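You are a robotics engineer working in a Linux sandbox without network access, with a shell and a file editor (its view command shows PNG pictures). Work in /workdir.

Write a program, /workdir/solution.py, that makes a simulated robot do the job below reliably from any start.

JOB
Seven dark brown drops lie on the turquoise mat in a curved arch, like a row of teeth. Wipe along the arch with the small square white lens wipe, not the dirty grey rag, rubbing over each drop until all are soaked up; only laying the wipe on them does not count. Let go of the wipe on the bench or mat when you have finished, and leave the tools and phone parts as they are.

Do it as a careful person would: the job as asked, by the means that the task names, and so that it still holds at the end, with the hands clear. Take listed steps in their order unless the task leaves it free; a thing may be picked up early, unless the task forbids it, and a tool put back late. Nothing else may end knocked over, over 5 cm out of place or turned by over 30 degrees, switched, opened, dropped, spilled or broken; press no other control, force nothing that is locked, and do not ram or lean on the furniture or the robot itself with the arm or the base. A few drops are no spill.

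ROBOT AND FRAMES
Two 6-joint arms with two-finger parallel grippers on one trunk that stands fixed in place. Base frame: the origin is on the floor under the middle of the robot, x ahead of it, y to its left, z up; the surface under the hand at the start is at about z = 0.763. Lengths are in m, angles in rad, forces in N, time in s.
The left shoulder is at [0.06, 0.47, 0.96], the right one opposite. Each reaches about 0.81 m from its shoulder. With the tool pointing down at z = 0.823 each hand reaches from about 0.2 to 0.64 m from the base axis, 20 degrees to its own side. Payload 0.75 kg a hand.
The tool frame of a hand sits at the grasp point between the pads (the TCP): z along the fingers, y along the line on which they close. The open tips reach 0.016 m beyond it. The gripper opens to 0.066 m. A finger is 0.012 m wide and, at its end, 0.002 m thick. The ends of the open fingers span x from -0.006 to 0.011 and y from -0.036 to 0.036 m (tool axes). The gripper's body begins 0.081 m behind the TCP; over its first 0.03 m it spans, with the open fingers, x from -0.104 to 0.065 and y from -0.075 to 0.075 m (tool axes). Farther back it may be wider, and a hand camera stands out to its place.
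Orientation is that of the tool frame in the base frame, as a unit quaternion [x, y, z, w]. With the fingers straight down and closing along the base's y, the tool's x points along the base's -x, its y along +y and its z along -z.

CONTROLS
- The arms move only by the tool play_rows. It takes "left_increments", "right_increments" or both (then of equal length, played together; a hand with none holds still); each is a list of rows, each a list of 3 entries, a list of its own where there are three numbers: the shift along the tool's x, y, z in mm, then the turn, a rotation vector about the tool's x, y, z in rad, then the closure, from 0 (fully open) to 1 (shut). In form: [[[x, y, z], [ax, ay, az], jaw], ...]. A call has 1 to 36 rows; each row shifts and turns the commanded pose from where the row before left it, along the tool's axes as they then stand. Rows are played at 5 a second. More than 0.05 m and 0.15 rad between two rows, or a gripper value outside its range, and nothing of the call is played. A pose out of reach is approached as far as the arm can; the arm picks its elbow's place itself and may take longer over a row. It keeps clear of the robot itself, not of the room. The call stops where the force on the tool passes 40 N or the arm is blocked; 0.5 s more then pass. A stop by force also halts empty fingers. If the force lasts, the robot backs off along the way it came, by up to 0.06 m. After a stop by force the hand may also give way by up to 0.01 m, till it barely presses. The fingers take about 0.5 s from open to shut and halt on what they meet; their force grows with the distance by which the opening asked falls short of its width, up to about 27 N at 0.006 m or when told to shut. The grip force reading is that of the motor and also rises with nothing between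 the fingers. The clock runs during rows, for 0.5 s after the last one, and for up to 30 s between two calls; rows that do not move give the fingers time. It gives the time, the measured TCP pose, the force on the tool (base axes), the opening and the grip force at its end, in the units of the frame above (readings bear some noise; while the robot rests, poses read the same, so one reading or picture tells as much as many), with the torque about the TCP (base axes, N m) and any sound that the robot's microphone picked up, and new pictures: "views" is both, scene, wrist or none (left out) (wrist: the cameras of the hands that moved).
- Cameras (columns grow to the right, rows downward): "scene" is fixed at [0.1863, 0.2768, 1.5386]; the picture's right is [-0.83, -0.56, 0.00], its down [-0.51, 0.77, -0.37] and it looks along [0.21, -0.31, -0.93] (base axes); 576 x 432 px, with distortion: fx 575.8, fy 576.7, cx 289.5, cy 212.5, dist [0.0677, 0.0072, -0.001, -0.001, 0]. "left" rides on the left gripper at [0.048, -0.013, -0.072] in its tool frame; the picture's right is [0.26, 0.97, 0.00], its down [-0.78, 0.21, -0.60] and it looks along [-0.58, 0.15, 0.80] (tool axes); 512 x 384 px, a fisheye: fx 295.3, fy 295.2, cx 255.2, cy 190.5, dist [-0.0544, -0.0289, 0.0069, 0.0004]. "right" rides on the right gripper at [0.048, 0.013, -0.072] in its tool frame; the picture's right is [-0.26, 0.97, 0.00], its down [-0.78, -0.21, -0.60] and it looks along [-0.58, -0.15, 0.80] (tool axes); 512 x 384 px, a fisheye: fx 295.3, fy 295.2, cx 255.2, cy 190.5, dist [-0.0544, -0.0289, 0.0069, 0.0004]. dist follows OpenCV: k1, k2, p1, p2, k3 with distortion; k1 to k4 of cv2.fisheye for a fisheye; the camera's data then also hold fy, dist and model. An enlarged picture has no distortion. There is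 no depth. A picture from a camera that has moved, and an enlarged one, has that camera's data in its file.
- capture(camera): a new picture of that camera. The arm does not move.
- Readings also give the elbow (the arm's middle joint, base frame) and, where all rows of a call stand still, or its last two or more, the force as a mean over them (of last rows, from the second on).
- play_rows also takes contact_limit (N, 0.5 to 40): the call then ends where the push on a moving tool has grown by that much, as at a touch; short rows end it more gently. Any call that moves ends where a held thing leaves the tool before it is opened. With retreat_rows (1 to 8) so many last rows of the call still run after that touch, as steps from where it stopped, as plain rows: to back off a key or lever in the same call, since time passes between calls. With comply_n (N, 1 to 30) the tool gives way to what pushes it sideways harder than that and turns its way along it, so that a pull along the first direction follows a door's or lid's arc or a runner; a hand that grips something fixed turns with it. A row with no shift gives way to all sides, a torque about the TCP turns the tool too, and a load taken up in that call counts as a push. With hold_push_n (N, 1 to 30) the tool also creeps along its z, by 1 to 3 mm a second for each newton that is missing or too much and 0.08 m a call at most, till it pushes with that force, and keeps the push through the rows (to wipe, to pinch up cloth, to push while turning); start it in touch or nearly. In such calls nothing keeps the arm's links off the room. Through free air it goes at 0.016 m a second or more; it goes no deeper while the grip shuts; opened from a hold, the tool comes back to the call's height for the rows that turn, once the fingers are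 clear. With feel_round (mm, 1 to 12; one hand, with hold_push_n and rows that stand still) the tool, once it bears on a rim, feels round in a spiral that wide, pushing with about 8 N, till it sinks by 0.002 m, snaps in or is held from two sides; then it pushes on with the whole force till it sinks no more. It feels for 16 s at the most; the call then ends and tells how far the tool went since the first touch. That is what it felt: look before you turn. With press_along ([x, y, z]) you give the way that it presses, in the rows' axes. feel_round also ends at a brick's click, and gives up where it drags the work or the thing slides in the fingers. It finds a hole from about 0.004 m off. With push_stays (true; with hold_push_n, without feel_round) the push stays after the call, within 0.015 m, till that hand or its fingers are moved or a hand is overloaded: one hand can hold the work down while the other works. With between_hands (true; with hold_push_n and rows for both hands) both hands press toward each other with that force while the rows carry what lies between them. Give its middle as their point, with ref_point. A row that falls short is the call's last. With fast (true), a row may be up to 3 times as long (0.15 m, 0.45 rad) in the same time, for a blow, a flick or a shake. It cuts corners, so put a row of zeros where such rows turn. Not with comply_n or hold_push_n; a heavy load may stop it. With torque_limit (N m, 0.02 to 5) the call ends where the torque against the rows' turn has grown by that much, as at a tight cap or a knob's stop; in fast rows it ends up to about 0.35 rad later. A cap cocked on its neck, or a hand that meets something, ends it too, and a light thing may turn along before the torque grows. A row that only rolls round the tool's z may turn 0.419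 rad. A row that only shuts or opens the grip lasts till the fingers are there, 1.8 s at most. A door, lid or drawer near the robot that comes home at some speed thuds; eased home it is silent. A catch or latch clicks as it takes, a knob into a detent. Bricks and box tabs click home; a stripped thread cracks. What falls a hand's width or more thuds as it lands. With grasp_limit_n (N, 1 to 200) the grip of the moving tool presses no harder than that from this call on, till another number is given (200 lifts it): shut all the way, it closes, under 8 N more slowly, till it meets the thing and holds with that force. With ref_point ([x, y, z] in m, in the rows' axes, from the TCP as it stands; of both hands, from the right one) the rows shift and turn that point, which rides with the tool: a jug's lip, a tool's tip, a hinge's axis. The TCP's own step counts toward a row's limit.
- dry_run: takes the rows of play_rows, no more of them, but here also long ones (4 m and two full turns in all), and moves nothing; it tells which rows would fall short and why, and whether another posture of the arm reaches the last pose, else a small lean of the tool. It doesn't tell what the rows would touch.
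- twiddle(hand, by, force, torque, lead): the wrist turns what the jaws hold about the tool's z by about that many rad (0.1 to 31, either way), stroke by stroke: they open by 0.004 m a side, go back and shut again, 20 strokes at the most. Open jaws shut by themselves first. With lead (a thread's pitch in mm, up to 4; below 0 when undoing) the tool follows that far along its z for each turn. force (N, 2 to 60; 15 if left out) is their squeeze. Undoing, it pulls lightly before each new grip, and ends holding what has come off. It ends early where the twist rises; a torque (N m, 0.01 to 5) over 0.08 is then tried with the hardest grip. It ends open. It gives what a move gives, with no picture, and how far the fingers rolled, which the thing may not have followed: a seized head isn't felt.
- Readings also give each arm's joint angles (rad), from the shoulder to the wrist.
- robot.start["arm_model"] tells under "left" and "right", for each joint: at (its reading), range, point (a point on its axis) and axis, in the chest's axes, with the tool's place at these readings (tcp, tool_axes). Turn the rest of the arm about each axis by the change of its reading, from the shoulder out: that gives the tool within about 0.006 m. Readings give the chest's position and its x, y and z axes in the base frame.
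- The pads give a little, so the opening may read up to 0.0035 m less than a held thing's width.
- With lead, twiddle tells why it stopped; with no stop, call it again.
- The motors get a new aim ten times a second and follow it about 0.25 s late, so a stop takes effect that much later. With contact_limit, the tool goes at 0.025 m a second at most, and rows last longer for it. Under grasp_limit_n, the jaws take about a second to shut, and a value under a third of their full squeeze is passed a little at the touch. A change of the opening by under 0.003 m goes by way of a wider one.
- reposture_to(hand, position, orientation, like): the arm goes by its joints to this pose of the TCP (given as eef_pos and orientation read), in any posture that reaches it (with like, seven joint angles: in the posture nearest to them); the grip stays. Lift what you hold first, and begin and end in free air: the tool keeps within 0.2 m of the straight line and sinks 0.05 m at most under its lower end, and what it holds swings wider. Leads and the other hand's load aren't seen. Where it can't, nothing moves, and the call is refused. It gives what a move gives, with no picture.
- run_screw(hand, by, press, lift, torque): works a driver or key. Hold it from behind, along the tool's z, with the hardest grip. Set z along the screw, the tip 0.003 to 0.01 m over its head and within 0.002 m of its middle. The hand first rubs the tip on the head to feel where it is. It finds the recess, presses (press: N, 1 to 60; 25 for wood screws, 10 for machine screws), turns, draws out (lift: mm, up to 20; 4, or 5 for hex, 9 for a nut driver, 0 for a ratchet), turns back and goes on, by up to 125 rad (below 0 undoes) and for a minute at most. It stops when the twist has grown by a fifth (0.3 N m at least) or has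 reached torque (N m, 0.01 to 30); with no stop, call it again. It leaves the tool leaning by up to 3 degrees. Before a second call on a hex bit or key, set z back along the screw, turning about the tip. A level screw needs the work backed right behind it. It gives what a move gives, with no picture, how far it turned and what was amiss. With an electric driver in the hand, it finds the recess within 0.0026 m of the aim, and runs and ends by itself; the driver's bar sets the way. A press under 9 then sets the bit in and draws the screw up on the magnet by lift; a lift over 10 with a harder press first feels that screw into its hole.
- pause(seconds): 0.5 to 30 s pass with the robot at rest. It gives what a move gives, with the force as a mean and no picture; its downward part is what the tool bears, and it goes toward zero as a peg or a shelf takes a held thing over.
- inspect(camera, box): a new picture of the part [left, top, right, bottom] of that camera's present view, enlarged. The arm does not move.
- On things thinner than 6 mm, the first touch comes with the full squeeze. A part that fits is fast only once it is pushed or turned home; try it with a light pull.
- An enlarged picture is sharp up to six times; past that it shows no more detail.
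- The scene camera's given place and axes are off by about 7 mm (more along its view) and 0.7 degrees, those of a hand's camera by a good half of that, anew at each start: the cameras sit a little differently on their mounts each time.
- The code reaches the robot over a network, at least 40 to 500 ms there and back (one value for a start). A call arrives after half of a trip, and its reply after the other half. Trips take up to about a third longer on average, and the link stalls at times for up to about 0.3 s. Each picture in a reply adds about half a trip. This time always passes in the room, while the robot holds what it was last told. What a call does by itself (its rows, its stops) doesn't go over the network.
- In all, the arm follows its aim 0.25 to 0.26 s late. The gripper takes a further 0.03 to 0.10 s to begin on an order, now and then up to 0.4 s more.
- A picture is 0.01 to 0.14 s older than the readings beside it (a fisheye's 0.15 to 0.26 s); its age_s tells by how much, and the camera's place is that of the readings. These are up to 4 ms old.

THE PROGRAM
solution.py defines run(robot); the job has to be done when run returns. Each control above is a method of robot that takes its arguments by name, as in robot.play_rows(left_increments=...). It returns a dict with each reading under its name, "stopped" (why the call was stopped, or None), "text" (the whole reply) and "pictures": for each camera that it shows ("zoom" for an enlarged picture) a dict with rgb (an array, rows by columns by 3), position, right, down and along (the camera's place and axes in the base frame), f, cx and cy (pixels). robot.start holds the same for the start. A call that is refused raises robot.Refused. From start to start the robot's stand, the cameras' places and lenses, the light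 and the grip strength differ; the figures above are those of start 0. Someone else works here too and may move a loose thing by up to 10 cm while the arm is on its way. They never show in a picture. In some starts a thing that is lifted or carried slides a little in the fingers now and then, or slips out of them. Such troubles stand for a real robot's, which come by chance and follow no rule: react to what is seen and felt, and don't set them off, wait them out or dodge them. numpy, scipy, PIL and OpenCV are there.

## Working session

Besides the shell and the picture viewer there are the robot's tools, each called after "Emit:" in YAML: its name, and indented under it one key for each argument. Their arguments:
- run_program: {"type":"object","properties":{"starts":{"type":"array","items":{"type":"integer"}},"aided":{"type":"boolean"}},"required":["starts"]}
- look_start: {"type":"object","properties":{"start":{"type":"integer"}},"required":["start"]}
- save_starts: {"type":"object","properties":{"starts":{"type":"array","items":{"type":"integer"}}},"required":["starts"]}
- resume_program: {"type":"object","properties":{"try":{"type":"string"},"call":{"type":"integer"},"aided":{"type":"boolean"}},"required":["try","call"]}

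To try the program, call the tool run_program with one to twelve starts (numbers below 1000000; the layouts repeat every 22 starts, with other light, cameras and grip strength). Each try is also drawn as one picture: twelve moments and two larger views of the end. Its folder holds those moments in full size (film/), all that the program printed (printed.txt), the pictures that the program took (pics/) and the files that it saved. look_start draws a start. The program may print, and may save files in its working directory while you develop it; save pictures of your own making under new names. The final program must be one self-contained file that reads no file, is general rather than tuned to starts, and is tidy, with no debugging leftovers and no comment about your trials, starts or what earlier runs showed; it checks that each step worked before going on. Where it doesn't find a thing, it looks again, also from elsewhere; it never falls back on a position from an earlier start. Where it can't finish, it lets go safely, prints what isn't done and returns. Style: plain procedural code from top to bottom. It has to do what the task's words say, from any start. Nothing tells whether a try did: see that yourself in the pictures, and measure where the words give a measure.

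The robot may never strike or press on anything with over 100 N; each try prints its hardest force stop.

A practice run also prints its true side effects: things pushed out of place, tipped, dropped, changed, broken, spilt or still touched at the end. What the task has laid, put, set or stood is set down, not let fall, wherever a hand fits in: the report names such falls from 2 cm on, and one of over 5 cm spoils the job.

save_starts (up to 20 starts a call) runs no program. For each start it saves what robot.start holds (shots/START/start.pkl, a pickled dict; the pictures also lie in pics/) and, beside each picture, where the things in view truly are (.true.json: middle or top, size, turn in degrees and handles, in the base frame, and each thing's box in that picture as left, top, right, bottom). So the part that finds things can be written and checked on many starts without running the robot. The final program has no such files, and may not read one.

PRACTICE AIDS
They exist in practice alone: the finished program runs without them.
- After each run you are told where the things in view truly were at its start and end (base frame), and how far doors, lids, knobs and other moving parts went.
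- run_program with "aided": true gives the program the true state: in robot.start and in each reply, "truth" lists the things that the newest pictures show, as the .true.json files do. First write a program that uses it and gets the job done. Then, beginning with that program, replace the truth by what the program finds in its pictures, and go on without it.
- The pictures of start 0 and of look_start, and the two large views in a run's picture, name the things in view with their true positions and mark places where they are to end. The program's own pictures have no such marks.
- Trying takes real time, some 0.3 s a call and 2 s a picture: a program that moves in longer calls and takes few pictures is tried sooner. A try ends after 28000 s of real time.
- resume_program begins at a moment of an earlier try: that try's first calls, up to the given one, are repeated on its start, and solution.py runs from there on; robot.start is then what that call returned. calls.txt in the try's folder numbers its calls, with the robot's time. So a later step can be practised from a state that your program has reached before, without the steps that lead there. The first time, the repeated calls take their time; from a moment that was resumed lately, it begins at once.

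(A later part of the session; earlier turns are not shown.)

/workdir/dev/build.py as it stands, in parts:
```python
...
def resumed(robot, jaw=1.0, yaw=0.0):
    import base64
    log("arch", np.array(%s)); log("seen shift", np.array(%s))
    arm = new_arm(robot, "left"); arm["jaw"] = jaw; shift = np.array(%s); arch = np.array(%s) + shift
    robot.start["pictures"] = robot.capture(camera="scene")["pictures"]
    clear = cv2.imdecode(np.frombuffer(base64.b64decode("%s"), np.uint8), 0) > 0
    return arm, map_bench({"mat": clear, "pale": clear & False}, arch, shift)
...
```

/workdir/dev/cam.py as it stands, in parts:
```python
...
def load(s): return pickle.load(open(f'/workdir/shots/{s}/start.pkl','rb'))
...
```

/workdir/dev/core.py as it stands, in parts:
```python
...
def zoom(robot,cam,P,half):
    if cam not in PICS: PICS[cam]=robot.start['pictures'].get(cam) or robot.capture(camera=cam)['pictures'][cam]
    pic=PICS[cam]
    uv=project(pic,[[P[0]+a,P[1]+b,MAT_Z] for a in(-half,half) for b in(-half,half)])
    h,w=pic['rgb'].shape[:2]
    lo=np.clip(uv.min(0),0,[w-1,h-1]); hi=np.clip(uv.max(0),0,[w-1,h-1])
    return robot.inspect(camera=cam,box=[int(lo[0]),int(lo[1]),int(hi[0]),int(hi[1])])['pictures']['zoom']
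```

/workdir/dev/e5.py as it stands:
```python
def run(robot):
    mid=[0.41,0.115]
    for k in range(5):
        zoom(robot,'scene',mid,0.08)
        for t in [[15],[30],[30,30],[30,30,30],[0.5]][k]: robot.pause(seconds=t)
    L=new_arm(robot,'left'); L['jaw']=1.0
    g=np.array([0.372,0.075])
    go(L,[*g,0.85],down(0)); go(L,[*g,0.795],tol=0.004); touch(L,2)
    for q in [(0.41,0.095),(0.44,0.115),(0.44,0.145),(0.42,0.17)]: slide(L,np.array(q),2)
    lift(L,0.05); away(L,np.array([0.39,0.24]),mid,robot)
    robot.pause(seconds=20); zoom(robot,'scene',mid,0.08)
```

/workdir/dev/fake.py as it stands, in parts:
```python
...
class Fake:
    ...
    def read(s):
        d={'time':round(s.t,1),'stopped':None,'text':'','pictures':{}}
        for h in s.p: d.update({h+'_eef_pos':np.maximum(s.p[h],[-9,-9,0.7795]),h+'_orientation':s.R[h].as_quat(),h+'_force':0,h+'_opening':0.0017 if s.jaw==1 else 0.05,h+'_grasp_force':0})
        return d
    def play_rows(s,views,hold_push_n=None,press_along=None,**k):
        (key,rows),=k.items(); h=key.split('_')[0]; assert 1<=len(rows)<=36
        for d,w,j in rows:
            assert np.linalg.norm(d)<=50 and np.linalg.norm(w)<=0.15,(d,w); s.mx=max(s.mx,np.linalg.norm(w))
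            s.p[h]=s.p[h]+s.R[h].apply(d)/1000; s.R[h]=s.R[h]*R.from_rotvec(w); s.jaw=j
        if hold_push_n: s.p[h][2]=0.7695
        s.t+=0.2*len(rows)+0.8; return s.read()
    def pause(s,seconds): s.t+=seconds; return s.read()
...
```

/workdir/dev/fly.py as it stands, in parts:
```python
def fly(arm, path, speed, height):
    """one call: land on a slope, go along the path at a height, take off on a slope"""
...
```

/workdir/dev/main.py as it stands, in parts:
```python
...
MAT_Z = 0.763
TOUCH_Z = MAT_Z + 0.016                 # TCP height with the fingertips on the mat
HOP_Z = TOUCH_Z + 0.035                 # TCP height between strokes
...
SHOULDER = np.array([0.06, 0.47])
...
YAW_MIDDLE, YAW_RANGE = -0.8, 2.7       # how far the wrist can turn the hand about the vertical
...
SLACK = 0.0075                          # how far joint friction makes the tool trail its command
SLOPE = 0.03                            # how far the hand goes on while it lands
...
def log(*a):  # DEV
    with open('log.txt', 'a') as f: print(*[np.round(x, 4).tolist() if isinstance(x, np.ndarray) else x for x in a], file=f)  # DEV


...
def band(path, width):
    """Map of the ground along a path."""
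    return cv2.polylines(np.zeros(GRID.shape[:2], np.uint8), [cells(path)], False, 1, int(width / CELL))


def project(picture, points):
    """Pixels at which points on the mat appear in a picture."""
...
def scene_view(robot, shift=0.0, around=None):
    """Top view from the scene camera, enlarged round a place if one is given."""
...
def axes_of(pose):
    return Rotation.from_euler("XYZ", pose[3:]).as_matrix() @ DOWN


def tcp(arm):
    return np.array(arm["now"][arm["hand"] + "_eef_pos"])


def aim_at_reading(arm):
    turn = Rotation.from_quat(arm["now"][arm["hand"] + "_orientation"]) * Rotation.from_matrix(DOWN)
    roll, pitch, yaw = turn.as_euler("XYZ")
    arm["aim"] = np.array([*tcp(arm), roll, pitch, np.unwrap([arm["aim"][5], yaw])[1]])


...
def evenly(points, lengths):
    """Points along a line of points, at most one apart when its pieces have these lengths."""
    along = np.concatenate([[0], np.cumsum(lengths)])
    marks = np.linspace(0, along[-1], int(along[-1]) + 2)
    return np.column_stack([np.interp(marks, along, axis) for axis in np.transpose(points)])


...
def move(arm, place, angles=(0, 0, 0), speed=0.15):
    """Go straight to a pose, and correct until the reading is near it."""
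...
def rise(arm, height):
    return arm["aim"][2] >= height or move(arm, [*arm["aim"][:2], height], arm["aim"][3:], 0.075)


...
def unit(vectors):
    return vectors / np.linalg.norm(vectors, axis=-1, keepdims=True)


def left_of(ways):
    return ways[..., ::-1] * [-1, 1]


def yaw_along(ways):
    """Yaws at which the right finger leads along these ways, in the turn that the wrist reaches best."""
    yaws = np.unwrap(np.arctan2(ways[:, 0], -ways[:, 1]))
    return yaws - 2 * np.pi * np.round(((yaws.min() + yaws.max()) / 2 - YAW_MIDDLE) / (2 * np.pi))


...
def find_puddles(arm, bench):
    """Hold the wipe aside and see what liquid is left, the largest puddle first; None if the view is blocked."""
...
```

View /tmp/o.png

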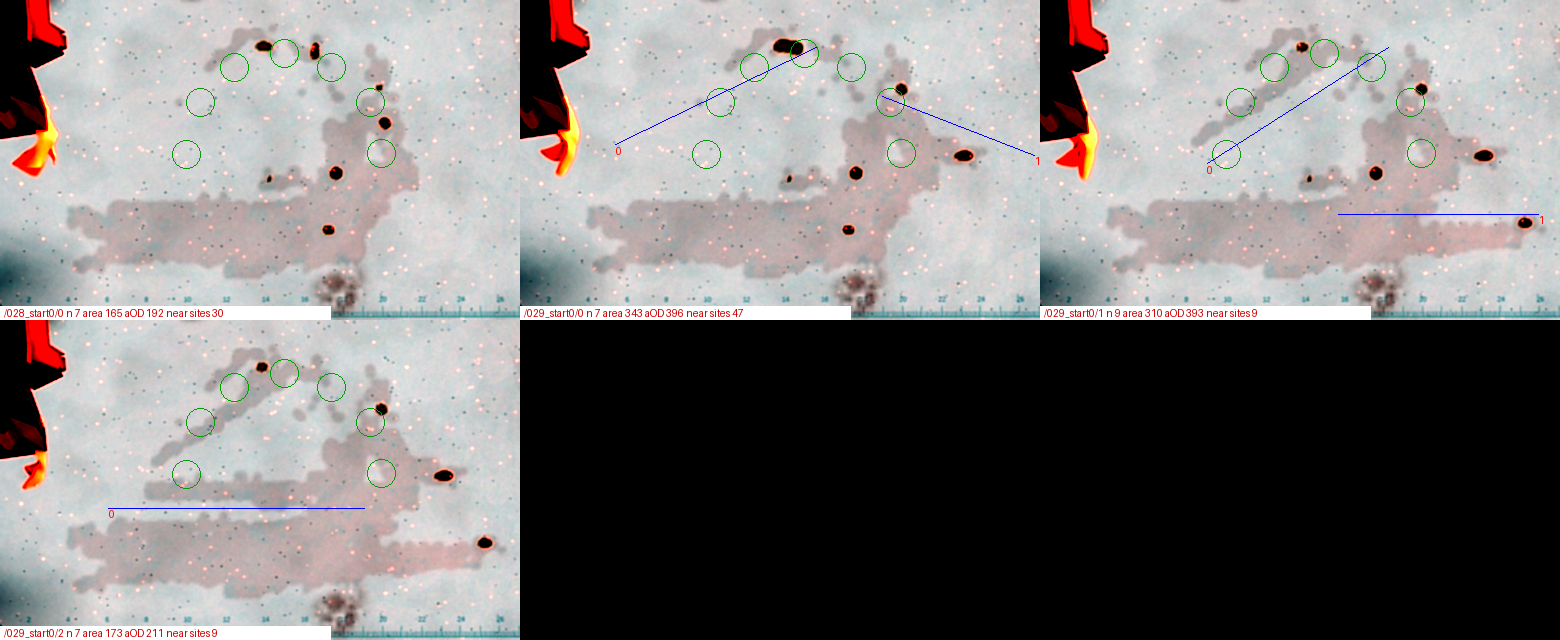

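```bash
cd /workdir/dev; for f in e?.py e1?.py x[1-5].py; do echo "== $f $(wc -l < $f)"; grep -n "#\|\"\"\"" $f | head -n 4 | cut -c1-170; done; grep -il "flat\|slide" *.py; sed -n 1,40p e1.py | cut -c1-200
```

```text
== e1.py 16
== e2.py 22
== e3.py 49
== e4.py 36
== e5.py 11
== e6.py 51
== e7.py 15
== e8.py 44
== e9.py 56
== e10.py 20
== e11.py 17
== e12.py 7
== x1.py 18
== x2.py 34
== x3.py 13
== x4.py 11
== x5.py 42
e4.py
e5.py
e6.py
e8.py
e9.py
exp.py
main_v1.py
main_v2.py
x1.py
x2.py
x3.py
x4.py
def run(robot):
    r=robot.start
    print(type(r['truth']), str(r['truth'])[:600])
    p,R=pose(r,'right')
    r=robot.play_rows(right_increments=rows_to(p,R,np.array([0.33,-0.2,1.0]),down(0),0),views='none'); show('R',r,'right')
    p,R=pose(r,'left')
    g=np.array([0.39,0.19,0.88]); Rg=down(np.radians(-14))
    r=robot.play_rows(left_increments=rows_to(p,R,g,Rg,0),views='both'); show('over',r); print(r['text'])
    r=robot.play_rows(left_increments=still(3,0),views='none'); show('still',r)
    r=robot.play_rows(left_increments=still(3,0),views='none'); show('still',r)
    r=robot.play_rows(left_increments=[[[0,0,25],[0,0,0],0.3]]*3,views='both'); show('down75',r)
    r=robot.play_rows(left_increments=[[[0,0,3],[0,0,0],0.3]]*14,contact_limit=4,views='both'); show('touch',r); print(r['text'])
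    r=robot.play_rows(left_increments=still(8,0.3),hold_push_n=5,views='both'); show('push',r); print(r['text'])
    r=robot.play_rows(left_increments=[[[0,0,0],[0,0,0],j] for j in np.linspace(0.35,1,10).tolist()]+still(3,1),hold_push_n=5,views='both'); show('pinch',r); print(r['text'])
    r=robot.play_rows(left_increments=[[[0,0,-10],[0,0,0],1]]*6,views='both'); show('lift',r); print(r['text'])
    robot.inspect(camera='scene',box=[130,220,270,350])
```

```bash
cd /workdir; for r in 003_start0 004_start0 008_start2 009_start1 010_start2 011_start2 012_start2 013_start2 016_start1 017_start2 018_start2; do echo "== $r"; sed -n '/^def run/,$p' runs/$r/solution.py | grep -n "pinch\|jaw\|press\|grasp" | head -n 4 | cut -c1-190; done
```

```text
== 003_start0
14:    r=robot.play_rows(left_increments=[[[0,0,0],[0,0,0],j] for j in np.linspace(0.35,1,10).tolist()]+still(3,1),hold_push_n=5,views='both'); show('pinch',r); print(r['text'])
== 004_start0
== 008_start2
6:    L=new_arm(robot,'left'); L['jaw']=1.0
== 009_start1
7:        z0=pinch(L,c+[0.005,0],A)
23:        z0=pinch(L,c+[-0.003,-0.018],A,jaw0=0.3)
24:        play(L,[[0,0,0]],grasp_limit_n=2); show('lim',L); side(S,tcp(L))
28:        go(L,[*L['aim'][:2],L['aim'][2]],jaw=0.3); lift(L,0.05); away(L,c,mid,robot)
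== 010_start2
3:    L=new_arm(robot,'left'); L['jaw']=0.3
4:    play(L,[[0,0,0]],grasp_limit_n=200)
7:    play(L,[[0,0,0]]*2,jaw=1.0,hold_push_n=4); show('close',L)
== 011_start2
6:    L=new_arm(robot,'left'); L['jaw']=0.65
9:    play(L,[[0,0,0]]*2,jaw=1.0,grasp_limit_n=1); show('close',L)
== 012_start2
6:    z0=pinch(L,c+[0.005,0],A)
== 013_start2
3:    L=new_arm(robot,'left'); L['jaw']=1.0
8:    go(L,[*g,0.85]); go(L,[*g,0.79],tol=0.004); play(L,[[0,0,0]],grasp_limit_n=200); touch(L,12)
16:    play(L,[[0,0,0]]*3,jaw=0.3); robot.capture(camera='left')
18:        lift(L,0.04); go(L,[*g,0.82],down(yaw),jaw=0.1); robot.capture(camera='left'); go(L,[*g,0.79],tol=0.004); touch(L,3)
== 016_start1
2:    L=new_arm(robot,'left'); L['jaw']=1.0
== 017_start2
2:    L=new_arm(robot,'left'); L['jaw']=1.0; L['aim']+=[-0.0019,-0.0043,-0.0018]; L['axes']=down(0)
== 018_start2
2:    L=new_arm(robot,'left'); L['jaw']=1.0; L['aim']+=[-0.0019,-0.0043,-0.0018]; L['axes']=down(0); z=0.7925
```

```bash
cd /workdir; for r in 009_start1 015_start1; do echo "== $r"; sed -n '/^def run/,$p' runs/$r/solution.py | head -n 32 | cut -c1-200; done; grep -n "^def " dev/e4.py dev/e5.py dev/e6.py dev/e8.py dev/e9.py; grep -n -i "flat\|slide" dev/e4.py dev/e6.py dev/e8.py dev/e9.py | cut -c1-200 | head
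```

```text
== 009_start1
def run(robot):
    v=which(robot,TABLE); log('variant',v)
    L,S,c,D,mid=setup(robot)
    A=down(np.radians(-14))
    path=np.array([D[0]+0.7*(D[0]-D[1]),*D,D[-1]+0.5*(D[-1]-D[-2])])
    if v in (0,1):
        z0=pinch(L,c+[0.005,0],A)
        sweep(L,path,2); away(L,c,mid,robot)
        if v==0:
            for k in range(4):
                go(L,[*mid,0.82]); go(L,[*mid,0.79],tol=0.004); touch(L,2)
                for rep in range(3):
                    t=np.linspace(0,4*np.pi,36); P=np.stack([0.035*np.sin(t),0.055*np.sin(t/2*1)],-1) if rep==1 else np.stack([0.04*np.sin(t),0.065*(np.cos(t)-1)+0.065*np.minimum(t/2,1)],-1)
                    P=np.vstack([P[:-1],[0,0]])
                    play(L,[[*d,0] for d in np.diff(P,axis=0)],hold_push_n=2); show('rub',L)
                side(S,tcp(L)); lift(L,0.05); away(L,c,mid,robot)
        else:
            for k in range(2):
                for _ in range(8): robot.pause(seconds=30)
                zoom(robot,'scene',mid,0.08)
                sweep(L,path[::-1],2); side(S,tcp(L)); away(L,c,mid,robot)
    if v==2:
        z0=pinch(L,c+[-0.003,-0.018],A,jaw0=0.3)
        play(L,[[0,0,0]],grasp_limit_n=2); show('lim',L); side(S,tcp(L))
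        go(L,[mid[0]-0.005,c[1]-0.03,z0+0.012],down(0),tol=0.003); side(S,tcp(L))
        for y in np.arange(c[1]-0.05,D[-1][1]-0.03,-0.02):
            go(L,[mid[0]-0.005,y,z0+0.012],step=0.004,tol=0.006); show('drag',L); side(S,tcp(L)+[0,0.02,0])
        go(L,[*L['aim'][:2],L['aim'][2]],jaw=0.3); lift(L,0.05); away(L,c,mid,robot)
        robot.pause(seconds=20); zoom(robot,'scene',mid,0.08)
    if v==3:
        z0=pinch(L,c+[0.005,0],A)
        play(L,[[0,0,0]],grasp_limit_n=1); show('lim',L); side(S,tcp(L))
== 015_start1
def run(robot):
    v=which(robot,TABLE); log('variant',v)
    L,S,c,D,mid=setup(robot)
    A=down(np.radians(-14))
    path=np.array([D[0]+0.7*(D[0]-D[1]),*D,D[-1]+0.5*(D[-1]-D[-2])])
    z0=pinch(L,c+[0.010,0],A)
    push=[2,0,1][v]
    def land(p):
        go(L,[*p,0.82],down(0)); go(L,[*p,0.792],tol=0.004)
        if push: touch(L,push)
        else: go(L,[*p,z0+0.004],tol=0.002,step=0.004)
    land(path[0])
    stroke(L,path[1:],push); side(S,tcp(L)); stroke(L,path[-2::-1],push); side(S,tcp(L))
    lift(L,0.05); away(L,c,mid,robot)
    ax=D[3][0]; y0,y1=D[0][1]+0.025,D[-1][1]-0.02
    for k in range(4):
        if v<2:
            xs=ax+0.004-0.017*np.arange(6)-0.008*(k%2)
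            land([xs[0],y0])
            for i,x in enumerate(xs):
                stroke(L,[[x,y0],[x,y1]] if i%2==0 else [[x,y1],[x,y0]],push)
        else:
            land([ax,mid[1]])
            for i in range(3):
                r=np.array([0.05-0.008*i,0.07-0.015*i]); o=np.array([ax-0.045,mid[1]]); t=np.linspace(0,2*np.pi,40)[1:]*(1 if k%2 else -1)
                stroke(L,o+r*np.stack([np.cos(t),np.sin(t)],-1),push)
        side(S,tcp(L)); lift(L,0.05); away(L,c,mid-[0.015,0],robot)
dev/e4.py:1:def run(robot):
dev/e5.py:1:def run(robot):
dev/e6.py:1:def pinch(L,g,A,jaw0=0.25,push=5):
dev/e6.py:12:def sweep(L,path,push):
dev/e6.py:16:def run(robot):
dev/e8.py:1:def pinch(L,g,A,jaw0=0.25,push=5):
dev/e8.py:12:def sweep(L,path,push):
dev/e8.py:17:def slow(L,path,push,S,dwell=0):
dev/e8.py:22:def run(robot):
dev/e9.py:1:def pinch(L,g,A,jaw0=0.25,push=5):
dev/e9.py:12:def sweep(L,path,push):
dev/e9.py:17:def resample(P,step):
dev/e9.py:21:def stroke(L,P,push,step=0.007,lead=0.012):
dev/e9.py:30:def run(robot):
dev/e4.py:11:        slide(L,(c+path[0])/2,3); side(S,tcp(L))
dev/e4.py:13:            slide(L,q,3); side(S,q)
dev/e4.py:16:        slide(L,path[-1]+[-0.025,0.02],3); side(S,tcp(L))
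dev/e4.py:34:                slide(L,q,1,dwell=5); side(S,q)
dev/e6.py:14:    for q in path[1:]: slide(L,q,push)
dev/e8.py:14:    for q in path[1:]: slide(L,q,push)
dev/e8.py:19:    for q in path[1:]: slide(L,q,push,step=0.002,dwell=dwell)
dev/e9.py:14:    for q in path[1:]: slide(L,q,push)
```

```bash
cd /workdir; sed -n 1,20p dev/e4.py | cut -c1-200; ls runs/006_start1/pics | head -n 40 | tr '\n' ' '; for r in 006_start1 006_start2 006_start5 006_start7 006_start10 006_start11 009_start2; do head -n 1 runs/$r/log.txt 2>/dev/null || head -n 1 runs/$r/printed.txt; done
```

```text
def run(robot):
    v=which(robot,TABLE); print('variant',v)
    L,S,c,D,mid=setup(robot)
    A=down(np.radians(-14))
    path=np.array([D[0]+0.5*(D[0]-D[1]),*D,D[-1]+0.5*(D[-1]-D[-2])])
    jaw=[0.3,0.05,0.3,0.3,0.68,0.68][v]
    g=c+[0.008,0]
    go(L,[*g,0.86],A,jaw); go(L,[*g,0.795],tol=0.004)
    touch(L,4); side(S,c)
    if v in (0,1,5):
        slide(L,(c+path[0])/2,3); side(S,tcp(L))
        for q in path:
            slide(L,q,3); side(S,q)
        look(L)
        play(L,[[0,0,0]]*2,hold_push_n=3)
        slide(L,path[-1]+[-0.025,0.02],3); side(S,tcp(L))
        lift(L,0.05); side(S,tcp(L))
    else:
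        for j in np.linspace(jaw,1,5)[1:]:
            play(L,[[0,0,0]],jaw=float(j),hold_push_n=4,**({'grasp_limit_n':4} if v==2 else {})); show('close',L)
000_left.json 000_left.png 000_right.json 000_right.png 000_scene.json 000_scene.png 005_right.json 005_right.png 013_zoom.json 013_zoom.png 016_zoom.json 016_zoom.png 018_zoom.json 018_zoom.png 020_zoom.json 020_zoom.png 023_zoom.json 023_zoom.png 025_zoom.json 025_zoom.png 027_zoom.json 027_zoom.png 030_zoom.json 030_zoom.png 032_zoom.json 032_zoom.png 034_zoom.json 034_zoom.png 037_zoom.json 037_zoom.png 039_left.json 039_left.png 042_zoom.json 042_zoom.png 045_zoom.json 045_zoom.png 047_zoom.json 047_zoom.png variant 0
variant 1
variant 2
variant 3
variant 4
variant 5
variant 2
```

```bash
cd /workdir; python - <<'E'
from PIL import Image
import glob
O=Image.new('RGB',(260*6,200*5))
k=0
for r in ('006_start1','006_start2'):
    fs=sorted(glob.glob('/workdir/runs/%s/pics/*zoom.png'%r))
    for f in fs[:15]:
        i=Image.open(f).convert('RGB'); i.thumbnail((260,200)); O.paste(i,(260*(k%6),200*(k//6))); k+=1
    k=15
O.save('/tmp/a.png')
E
```

```text
(no output)
```

View /tmp/a.png

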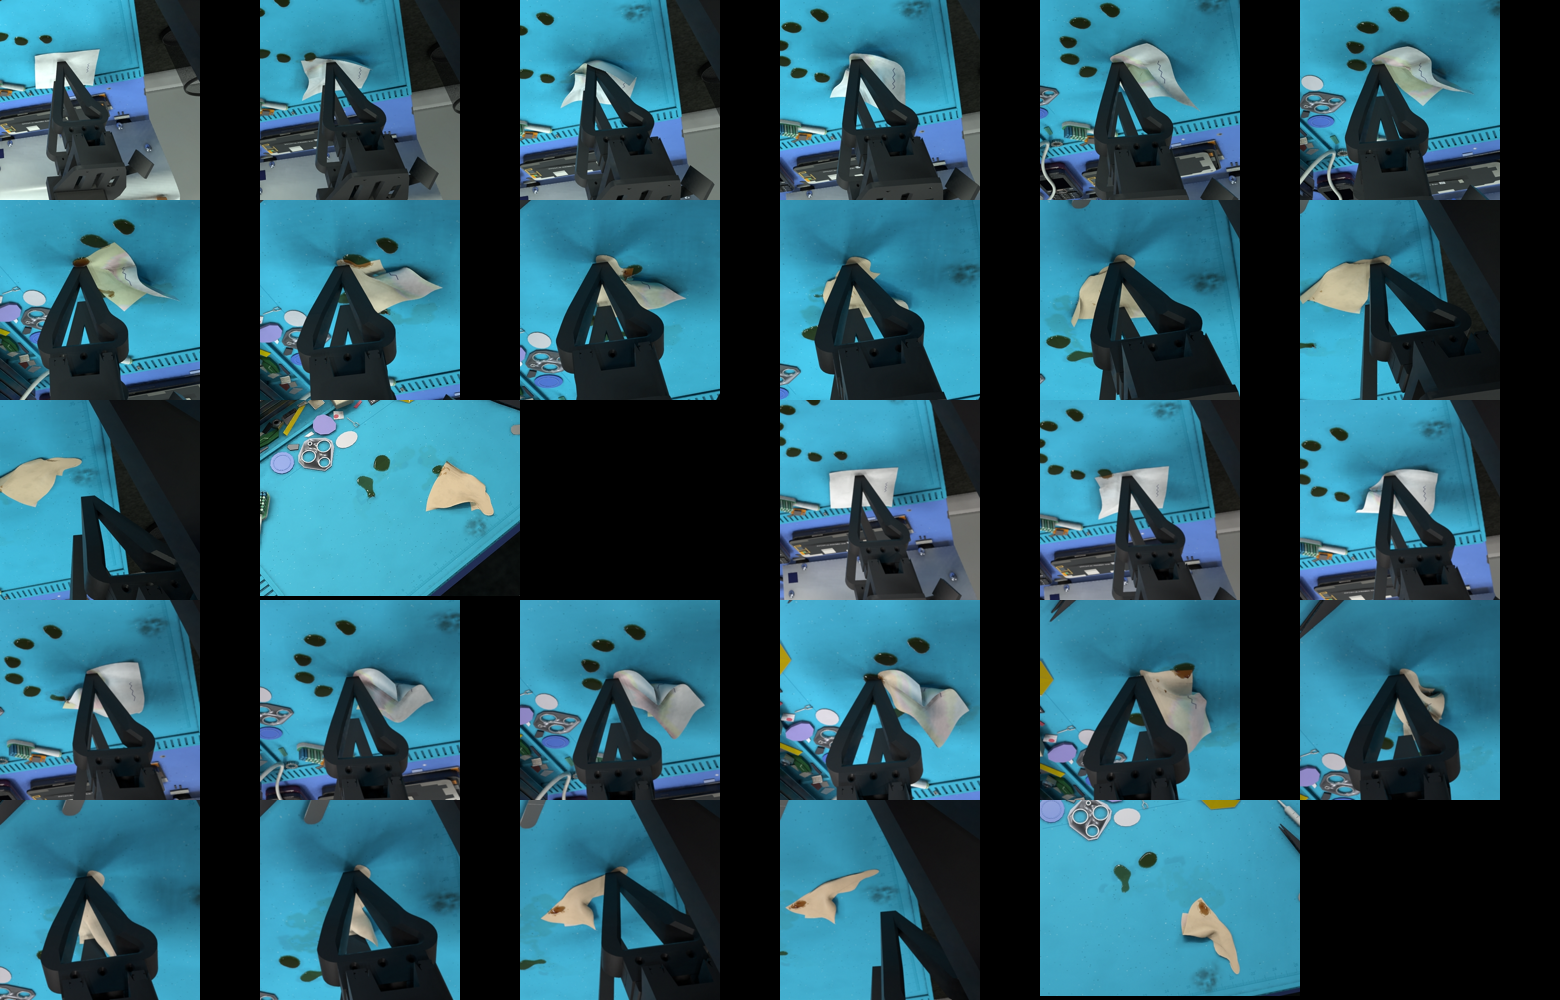

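```bash
cd /workdir; cat dev/fly.py > dev/x9.py; cat >> dev/x9.py <<'E'
def run(robot):
    arm, bench = resumed(robot); arm["aim"][5] = 0; aim_at_reading(arm)
    bench["rubbed"] += band(np.array([[0.36, -0.04], [0.36, 0.17]]), 0.07)
    spots = [np.array(p) for p in ((0.447, 0.073), (0.445, 0.047), (0.409, 0.012), (0.384, 0.037), (0.355, 0.04))]
    for heading, speed, height in ((180, 0.04, 0.003), (270, 0.045, -0.003), (135, 0.06, -0.003)):
        way = np.array([np.cos(np.radians(heading)), np.sin(np.radians(heading))])
        for a in spots:
            if heading == 180 and a[0] < 0.37: continue
            fly(arm, np.array([a - 0.008 * way, a + 0.04 * way]) + 0.012 * left_of(way), speed, height)
        spots = [m for m, _ in find_puddles(arm, bench)][:5]
E
python dev/build.py x9.py 026_start0
```

```text
(no output)
```

Emit:
resume_program:
  try: "026_start0"
  call: 57

```text
start 0: the program ran to its end; ended at 231 s after 29 calls; force stops 0; side effects: wipe is still touched; picture: runs/030_start0/film.png
truly, at the start (base frame, m): lens wipe middle [0.39, 0.19, 0.764], its own corners [[0.365, 0.242, 0.767], [0.343, 0.156, 0.763], [0.415, 0.139, 0.764], [0.436, 0.224, 0.766]], 100% lying open; film tab middle [0.397, 0.286, 0.76], turned -90.0 degrees; new screen middle [0.443, 0.33, 0.769], turned -178.0 degrees; backlight panel middle [0.426, 0.325, 0.761], turned -177.0 degrees; open phone frame middle [0.435, 0.328, 0.765], turned 179.0 degrees; contact strip middle [0.344, 0.377, 0.76], turned -90.0 degrees; contact strip middle [0.338, 0.379, 0.76], turned -90.0 degrees; tape wad middle [0.341, 0.392, 0.761], turned -90.0 degrees; charging port flex middle [0.484, 0.216, 0.766], turned -118.0 degrees; toothbrush head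 middle [0.473, 0.194, 0.769], turned -43.0 degrees; steel spatula middle [0.358, -0.104, 0.765], turned 54.0 degrees; black tweezers arm middle [0.396, -0.099, 0.767], turned to 3.0 degrees (shut 3.0, open 0.0); black tweezers middle [0.403, -0.095, 0.764], turned 29.0 degrees; glue syringe plunger middle [0.417, -0.108, 0.766], slid to 0.0 (shut 0.0, open 0.019); circuit strip middle [0.516, 0.183, 0.763], turned -90.0 degrees; keypad phone middle [0.561, 0.324, 0.767], turned -94.0 degrees
truly, at the end (base frame, m): lens wipe middle [0.39, 0.193, 0.838], its own corners [[0.391, 0.192, 0.82], [0.379, 0.196, 0.836], [0.406, 0.19, 0.834], [0.402, 0.189, 0.821]], 6% lying open; side key middle [0.447, 0.237, 0.766], turned -90.0 degrees; film tab middle [0.397, 0.286, 0.76], turned -90.0 degrees; toothbrush head middle [0.473, 0.194, 0.769], turned -43.0 degrees; charging port flex middle [0.484, 0.216, 0.766], turned -118.0 degrees; circuit strip middle [0.516, 0.183, 0.763], turned -90.0 degrees; lens ring middle [0.519, 0.213, 0.764], turned -90.0 degrees; backlight panel middle [0.426, 0.325, 0.761], turned -177.0 degrees; open phone frame middle [0.435, 0.328, 0.765], turned 179.0 degrees; new screen middle [0.443, 0.33, 0.769], turned -178.0 degrees; round pry pick middle [0.513, 0.138, 0.764], turned -90.0 degrees; camera bezel middle [0.497, 0.104, 0.764], turned -90.0 degrees; plastic shim middle [0.52, 0.118, 0.764], turned -90.0 degrees; warranty label middle [0.546, 0.184, 0.763], turned -90.0 degrees; antenna strip middle [0.539, 0.15, 0.763], turned -90.0 degrees; earthing clip middle [0.546, 0.166, 0.766], turned -90.0 degrees
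truly, parts that move: black tweezers arm turns from 3 (shut) to 0 (open) degrees: 3 at the start, 3 to 3 on the way, 3 at the end; glue syringe plunger slides from 0 (shut) to 19 (open) mm: 0 at the start, 0 to 0 on the way, 0 at the end; flux syringe plunger slides from 0 (shut) to 19 (open) mm: 0 at the start, 0 to 0 on the way, 0 at the end
```

```bash
cd /workdir; cut -c1-220 runs/030_start0/log.txt | grep "SURVEY"; python dev/ov.py 030_start0 >/dev/null
```

```text
SURVEY t 179.9 area 104 [(67, 0.446, 0.069), (22, 0.426, 0.014), (15, 0.343, 0.027)]
SURVEY t 200.2 area 109 [(49, 0.445, 0.069), (31, 0.337, 0.003), (21, 0.426, -0.016), (8, 0.425, 0.013)]
SURVEY t 230.2 area 85 [(46, 0.336, 0.004), (19, 0.427, -0.016), (14, 0.446, 0.073), (6, 0.38, 0.03)]
```

View /tmp/o.png

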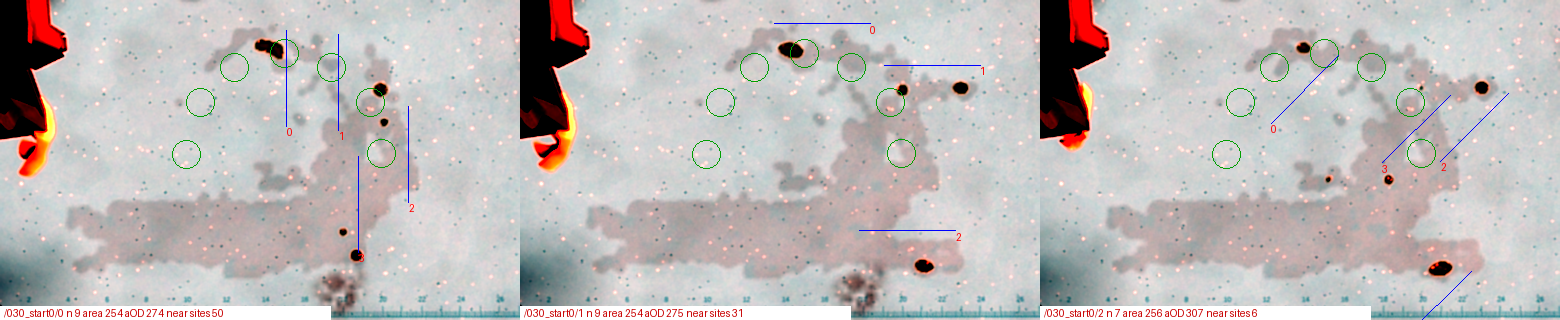

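```bash
cd /workdir; cat > dev/close.py <<'E'
"""close.py x y half RUN:k ... raw rectified close-ups"""
import sys,glob,json,re,ast,numpy as np,cv2
sys.path.insert(0,'/workdir/dev'); import main as M
from PIL import Image,ImageDraw
def lp(f):
    j=json.load(open(f[:-4]+'.json')); p={k:(np.array(v) if isinstance(v,list) else v) for k,v in j.items()}
    p['rgb']=np.array(Image.open(f).convert('RGB')); return p
x,y,h=map(float,sys.argv[1:4]); T=[]
for a in sys.argv[4:]:
    d,k=a.split(':'); d='/workdir/runs/'+d; L=open(d+'/log.txt').read().splitlines()
    shift=np.array(ast.literal_eval(re.search(r'shift (\[.*?\])',[l for l in L if l.startswith('seen')][0]).group(1)))
    fs=sorted(glob.glob(d+'/pics/*zoom.png'),key=lambda f:int(f.split('/')[-1].split('_')[0])); p=lp(fs[int(k)])
    gy,gx=np.meshgrid(y+np.linspace(h,-h,500),x+np.linspace(h/2,-h/2,250))
    uv=M.project(p,np.dstack([gx,gy])-shift).astype(np.float32)
    I=Image.fromarray(cv2.remap(p['rgb'],uv[...,0],uv[...,1],cv2.INTER_CUBIC)); ImageDraw.Draw(I).text((3,3),a); T.append(I)
n=min(3,len(T)); O=Image.new('RGB',(500*n,250*((len(T)+n-1)//n)))
for k,t in enumerate(T): O.paste(t,(500*(k%n),250*(k//n)))
O.save('/tmp/a.png')
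E
python dev/close.py 0.435 0.05 0.05 026_start0:0 026_start0:1 026_start0:2 029_start0:0 029_start0:1 030_start0:0
```

```text
(no output)
```

View /tmp/a.png

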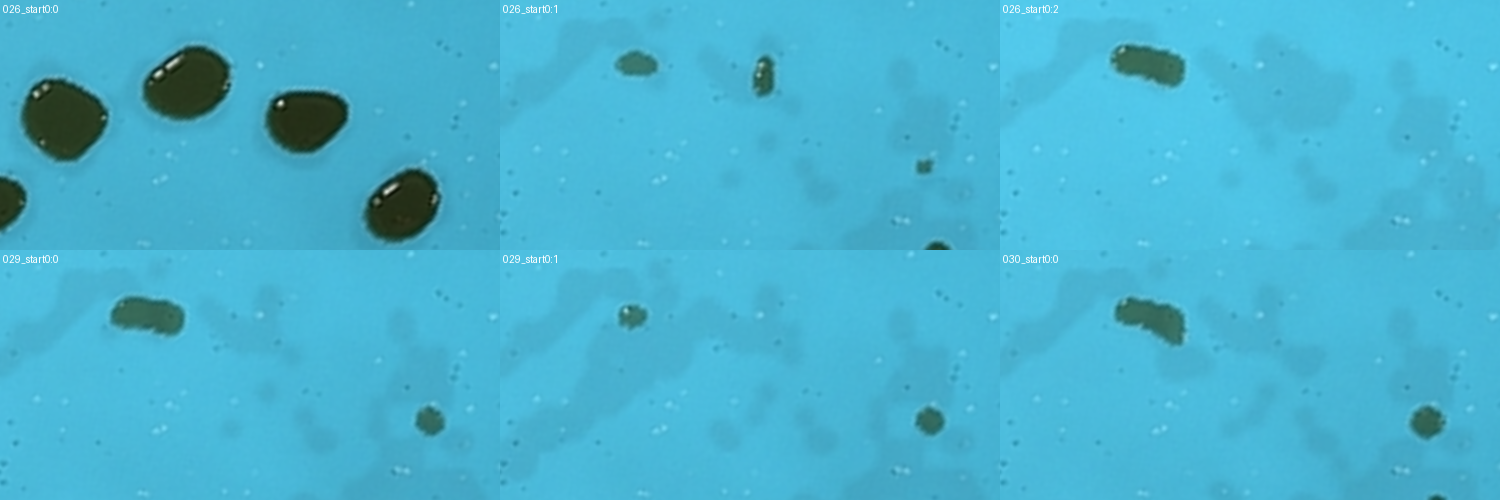

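```bash
cd /workdir; for r in 025_start7 027_start7; do echo == $r; grep -E "^ +[0-9]+ [0-9]+ t|SURVEY" runs/$r/log.txt | cut -c1-175 | sed 's/F \[.*//'; done; for r in 020_start7 020_start5 020_start31; do grep -E "^wipe" runs/$r/log.txt | head -n 1; grep -B2 -m1 PINCH runs/$r/log.txt | head -n 1 | cut -c1-90; done
```

```text
== 025_start7
SURVEY t 71.4 area 368 [(131, 0.4, 0.114), (94, 0.33, 0.161), (82, 0.324, 0.118), (48, 0.37, 0.065), (13, 0.399, 0.138)]
SURVEY t 112.3 area 105 [(62, 0.326, 0.114), (32, 0.329, 0.163), (11, 0.399, 0.111)]
== 027_start7
    28 2 t 43.9 [0.4095, 0.1102, 0.7799] [-9.0, -1.0, -5.0] [0.0, 0.0, 0.14] 
    28 2 t 50.3 [0.3554, 0.0619, 0.7797] [-25.0, 1.0, -10.0] [0.0, 0.0, -1.77] 
    28 2 t 56.7 [0.3273, 0.1215, 0.7796] [-7.0, 18.0, -10.0] [0.0, 0.0, -3.14] 
    28 2 t 63.1 [0.3284, 0.2416, 0.7801] [-11.0, 17.0, -11.0] [-0.0, -0.0, -3.14] 
SURVEY t 70.7 area 362 [(132, 0.4, 0.115), (73, 0.346, 0.158), (72, 0.335, 0.235), (66, 0.394, 0.137), (13, 0.356, 0.113), (6, 0.381, 0.064)]
    31 2 t 83.8 [0.4062, 0.1426, 0.78] [-9.0, -1.0, -5.0] [0.0, 0.0, 0.67] 
    31 2 t 90.8 [0.4127, 0.0761, 0.7799] [-16.0, -4.0, -10.0] [0.0, 0.0, -0.57] 
    31 2 t 97.8 [0.3522, 0.0557, 0.78] [-26.0, -0.0, -10.0] [0.0, 0.0, -1.55] 
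    30 2 t 104.6 [0.3001, 0.099, 0.7797] [-9.0, 17.0, -10.0] [0.0, 0.0, -3.14] 
    30 2 t 111.4 [0.3007, 0.241, 0.7798] [-12.0, 17.0, -10.0] [-0.0, -0.0, -3.14] 
SURVEY t 119.1 area 269 [(135, 0.328, 0.236), (98, 0.335, 0.156), (22, 0.341, 0.136), (14, 0.356, 0.113)]
SURVEY t 152.0 area 268 [(134, 0.328, 0.236), (97, 0.335, 0.156), (22, 0.341, 0.136), (14, 0.356, 0.113)]
wipe [0.3451, 0.2411] hand camera [0.3463, 0.2421]
    3 {} t 29.4 [0.3543, 0.2368, 0.7799] [-5.0, 0.0, -9.0] F [0.4, 2.1, 12.9] open 0.0018 
wipe [0.3809, 0.231] hand camera [0.3845, 0.2317]
    3 {} t 21.9 [0.3896, 0.2251, 0.78] [-5.0, 2.0, -10.0] F [-2.3, 1.5, 8.1] open 0.0016 3
wipe [0.3855, 0.1852] hand camera [0.3871, 0.181]
    3 {} t 24.5 [0.3917, 0.1823, 0.7802] [-2.0, -1.0, -9.0] F [-2.8, 3.1, 5.9] open 0.0013
```

```bash
cd /workdir; cut -c1-110 runs/025_start7/log.txt | grep -v "^arch\|^seen" | sed 's/F \[.*//' | head -n 32
```

```text
    1  t 32.9 [0.3474, 0.2421, 0.8138] [-0.0, 0.0, 0.0] 
    7  t 35.1 [0.3133, 0.1592, 0.8258] [-5.0, 1.0, -12.0] 
    7  t 37.5 [0.3128, 0.1577, 0.8258] [-5.0, 3.0, -12.0] 
    5 t 39.2 [0.3392, 0.1596, 0.7864] [-1.0, 1.0, -11.0] 
    28 t 45.9 [0.4043, 0.0824, 0.7797] [-9.0, -4.0, -5.0] 
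    28 t 52.8 [0.31, 0.0924, 0.7796] [-5.0, 13.0, -10.0] 
    28 t 59.6 [0.3088, 0.2167, 0.7798] [-6.0, 15.0, -10.0] 
    3 t 61.4 [0.3057, 0.2436, 0.81] [-3.0, 3.0, 4.0] 
    13  t 64.8 [0.3038, 0.246, 0.8112] [-1.0, 1.0, 3.0] 
    13  t 68.3 [0.3041, 0.2465, 0.8116] [-1.0, 0.0, 2.0] 
    1  t 69.3 [0.3038, 0.2463, 0.8116] [-1.0, 0.0, 2.0] 
    6  t 71.4 [0.3449, 0.2423, 0.8556] [-5.0, 4.0, -7.0] 
hidden 0.0
SURVEY t 71.4 area 368 [(131, 0.4, 0.114), (94, 0.33, 0.161), (82, 0.324, 0.118), (48, 0.37, 0.065), (13, 0.39
    6  t 74.4 [0.3414, 0.2452, 0.8523] [-1.0, 1.0, -3.0] 
    1  t 75.4 [0.3417, 0.2453, 0.8524] [-1.0, 1.0, -3.0] 
    7  t 77.6 [0.3095, 0.1631, 0.8186] [-1.0, -3.0, -5.0] 
    7  t 79.7 [0.3102, 0.1604, 0.8181] [-2.0, -0.0, -4.0] 
    5 t 81.5 [0.3382, 0.1609, 0.7805] [0.0, -1.0, -5.0] 
    27 t 87.7 [0.4049, 0.0888, 0.7799] [-8.0, -5.0, -5.0] 
    27 t 94.3 [0.3282, 0.1019, 0.7798] [-4.0, 14.0, -10.0] 
    26 t 100.7 [0.3276, 0.2186, 0.7799] [-5.0, 13.0, -10.0] 
    3 t 102.5 [0.3234, 0.2436, 0.8091] [-1.0, 3.0, 5.0] 
    13  t 105.9 [0.3223, 0.2474, 0.8102] [0.0, -1.0, 4.0] 
    13  t 109.3 [0.3227, 0.2475, 0.8111] [-0.0, -1.0, 3.0] 
    1  t 110.3 [0.3229, 0.2477, 0.8112] [-0.0, -1.0, 3.0] 
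    6  t 112.3 [0.3436, 0.244, 0.8533] [-3.0, 2.0, -4.0] 
hidden 0.0
SURVEY t 112.3 area 105 [(62, 0.326, 0.114), (32, 0.329, 0.163), (11, 0.399, 0.111)]
    6  t 115.3 [0.3412, 0.2467, 0.853] [-1.0, -1.0, -4.0] 
```

```bash
cd /workdir; cat > dev/sweep.py <<'E'
def sweep(arm, path, depth=0.005, options=None, turn=0.4):
    path = np.array(path); log("GLIDE", path)
    first, last = unit(path[1] - path[0]), unit(path[-1] - path[-2])
    marks = np.column_stack([[path[0] - SLOPE * first, *path, path[-1] + SLOPE * last], [HOP_Z] + [TOUCH_Z - depth] * len(path) + [HOP_Z]])
    marks = evenly(marks, np.linalg.norm(np.diff(marks[:, :2], axis=0), axis=1) / 0.002)
    points = marks[:, :2]
    ways = unit(gaussian_filter1d(np.gradient(points, axis=0), 5, axis=0, mode="nearest"))
    outward = unit(points - SHOULDER)
    lean = outward * np.clip(4 * (np.linalg.norm(points - SHOULDER, axis=1, keepdims=True) - 0.53), 0, 0.3)
    aims = points - (TOUCH_Z - MAT_Z) * lean
    for axis in (outward, left_of(outward)):
        aims += SLACK * axis * np.clip(3 * (ways * axis).sum(axis=1, keepdims=True), -1, 1)
    yaws = np.clip(yaw_along(ways), YAW_MIDDLE - YAW_RANGE, YAW_MIDDLE + YAW_RANGE)
    poses = np.column_stack([aims, marks[:, 2], lean[:, 1], -lean[:, 0], yaws])
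    rise(arm, HOP_Z); move(arm, poses[0, :3], poses[0, 3:])
    change = np.diff(poses, axis=0)
    poses = evenly(poses, np.maximum(np.linalg.norm(change[:, :3], axis=1) / 0.016, np.linalg.norm(change[:, 3:], axis=1) / turn))[1:]
    rows = []
    for pose in poses:
        axes = axes_of(arm["aim"])
        rows.append([(1000 * (pose - arm["aim"])[:3] @ axes).tolist(), Rotation.from_matrix(axes.T @ axes_of(pose)).as_rotvec().tolist(), arm["jaw"]])
        arm["aim"] = pose
    t0 = arm["now"]["time"]
    arm["now"] = n = arm["robot"].play_rows(left_increments=rows, views="none", contact_limit=40, fast=True)
    log("SWEEP", len(rows), "rows", round(n["time"] - t0, 1), "s", tcp(arm), n["stopped"], n["text"][:300] if n["stopped"] else "", n["left_opening"])
    if n["stopped"]: aim_at_reading(arm)
def loop_path(bench, offset, lane, first=0, end=0.07):
    arch = bench["arch"]; across = unit(arch[0] - arch[-1]); inward = left_of(across)
    line = arch + offset * unit(arch - (arch[0] + arch[-1]) / 2)
    turn = np.radians([0, 30, 60, 90])[:, None]
    bend = line[-1] + (lane - 0.025) * inward + 0.025 * (np.sin(turn) * inward + (1 - np.cos(turn)) * across)
    return np.array([line[0] + 0.02 * inward, *line, *bend, arch[0] + lane * inward + end * across])[first:]
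E
cat dev/sweep.py > dev/x10.py; cat >> dev/x10.py <<'E'
def run(robot):
    arm, bench = resumed(robot)
    bench["rubbed"] += band(loop_path(bench, 0, 0.04), 0.05)
    sweep(arm, loop_path(bench, 0.014, 0.06)); find_puddles(arm, bench)
    sweep(arm, loop_path(bench, 0.010, 0.04, first=2)); find_puddles(arm, bench)
E
python dev/build.py x10.py 020_start7
```

```text
(no output)
```

Emit:
resume_program:
  try: "020_start7"
  call: 18

```text
start 7: the program ran to its end; ended at 95 s after 10 calls; force stops 0; side effects: wipe is still touched; picture: runs/031_start7/film.png
truly, at the start (base frame, m): lens wipe middle [0.34, 0.24, 0.764], its own corners [[0.315, 0.292, 0.767], [0.293, 0.206, 0.763], [0.365, 0.189, 0.764], [0.386, 0.274, 0.766]], 100% lying open; steel spatula middle [0.308, -0.054, 0.765], turned 54.0 degrees; black tweezers arm middle [0.346, -0.049, 0.767], turned to 3.0 degrees (shut 3.0, open 0.0); black tweezers middle [0.353, -0.045, 0.764], turned 29.0 degrees; glue syringe plunger middle [0.367, -0.058, 0.766], slid to 0.0 (shut 0.0, open 0.019); laminator lid middle [0.386, 0.602, 0.861], turned to -0.0 degrees (shut 0.0, open 100.0); glue syringe middle [0.399, -0.039, 0.766], turned -150.0 degrees; glue crumb middle [0.297, -0.119, 0.764], turned -90.0 degrees; new screen middle [0.393, 0.38, 0.769], turned -178.0 degrees; steel spudger middle [0.392, -0.08, 0.766], turned 23.0 degrees; open phone frame middle [0.385, 0.378, 0.765], turned 179.0 degrees; backlight panel middle [0.377, 0.375, 0.761], turned -177.0 degrees; spray pump middle [0.585, 0.427, 0.924], slid to -0.0 (shut 0.0, open 0.006); flux syringe plunger middle [0.337, -0.14, 0.766], slid to 0.0 (shut 0.0, open 0.019); tape wad middle [0.291, 0.442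, 0.761], turned -90.0 degrees; flux syringe middle [0.374, -0.129, 0.766], turned -164.0 degrees
truly, at the end (base frame, m): lens wipe middle [0.341, 0.231, 0.849], its own corners [[0.326, 0.23, 0.823], [0.326, 0.22, 0.836], [0.348, 0.23, 0.844], [0.359, 0.232, 0.834]], 9% lying open; toothbrush head middle [0.423, 0.244, 0.769], turned -43.0 degrees; charging port flex middle [0.434, 0.266, 0.766], turned -118.0 degrees; film tab middle [0.347, 0.336, 0.76], turned -90.0 degrees; circuit strip middle [0.466, 0.233, 0.763], turned -90.0 degrees; lens ring middle [0.469, 0.263, 0.764], turned -90.0 degrees; round pry pick middle [0.463, 0.188, 0.764], turned -90.0 degrees; camera bezel middle [0.447, 0.154, 0.764], turned -90.0 degrees; backlight panel middle [0.377, 0.375, 0.761], turned -177.0 degrees; new screen middle [0.393, 0.38, 0.769], turned -178.0 degrees; open phone frame middle [0.385, 0.378, 0.765], turned 179.0 degrees; plastic shim middle [0.47, 0.168, 0.764], turned -90.0 degrees; antenna strip middle [0.489, 0.2, 0.763], turned -90.0 degrees; warranty label middle [0.496, 0.234, 0.763], turned -90.0 degrees; connector cover middle [0.499, 0.249, 0.763], turned -90.0 degrees; plastic disc middle [0.441, 0.12, 0.763], turned -90.0 degrees
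truly, parts that move: black tweezers arm turns from 3 (shut) to 0 (open) degrees: 3 at the start, 3 to 3 on the way, 3 at the end; glue syringe plunger slides from 0 (shut) to 19 (open) mm: 0 at the start, 0 to 0 on the way, 0 at the end; laminator lid turns from 0 (shut) to 100 (open) degrees: -0 at the start, -0 to -0 on the way, -0 at the end; spray pump slides from 0 (shut) to 6 (open) mm: -0 at the start, -0 to -0 on the way, -0 at the end; flux syringe plunger slides from 0 (shut) to 19 (open) mm: 0 at the start, 0 to 0 on the way, 0 at the end
```

```bash
cd /workdir; cut -c1-420 runs/031_start7/log.txt | grep "SURVEY\|SWEEP"; python dev/ov.py 031_start7 >/dev/null
```

```text
SWEEP 36 rows 22.9 s [0.2915, 0.2666, 0.8186] None  0.0018
SURVEY t 65.1 area 471 [(334, 0.398, 0.124), (76, 0.347, 0.159), (25, 0.395, 0.07), (19, 0.385, 0.09), (17, 0.376, 0.158)]
SWEEP 30 rows 19.4 s [0.3109, 0.2668, 0.8182] None  0.0018
SURVEY t 94.1 area 266 [(137, 0.339, 0.156), (110, 0.331, 0.229), (19, 0.391, 0.136)]
```

View /tmp/o.png

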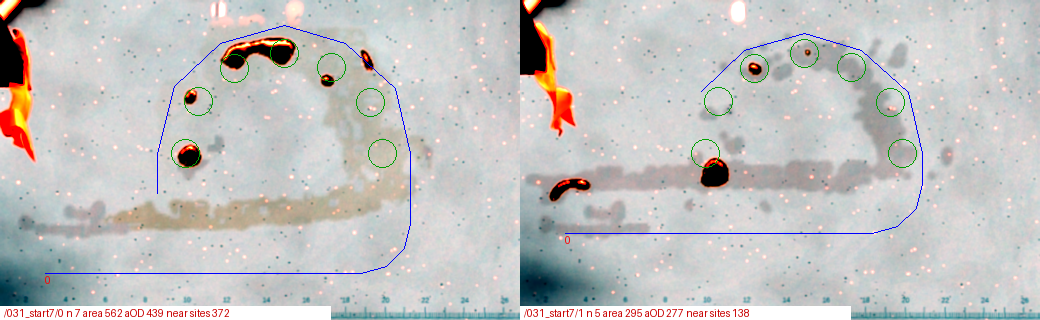

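```bash
cd /workdir; cat runs/031_start7/calls.txt | tail -n 11; cat dev/sweep.py > dev/x11.py; cat >> dev/x11.py <<'E'
def run(robot):
    arm, bench = resumed(robot)
    bench["rubbed"] += band(loop_path(bench, 0, 0.04), 0.05)
    sweep(arm, loop_path(bench, 0.014, 0.06)); find_puddles(arm, bench)
    for s in (10, 20, 30, 30, 30):
        robot.pause(seconds=s); scene_view(robot, bench["shift"], bench["arch"].mean(axis=0) - [0.03, 0])
E
python dev/build.py x11.py 020_start7
```

```text
18 30.8 s play_rows
19 31.1 s capture
20 32.3 s play_rows
21 35.9 s play_rows
22 58.8 s play_rows
23 65.1 s play_rows
24 65.3 s inspect
25 68.5 s play_rows
26 87.9 s play_rows
27 94.1 s play_rows
28 94.4 s inspect
```

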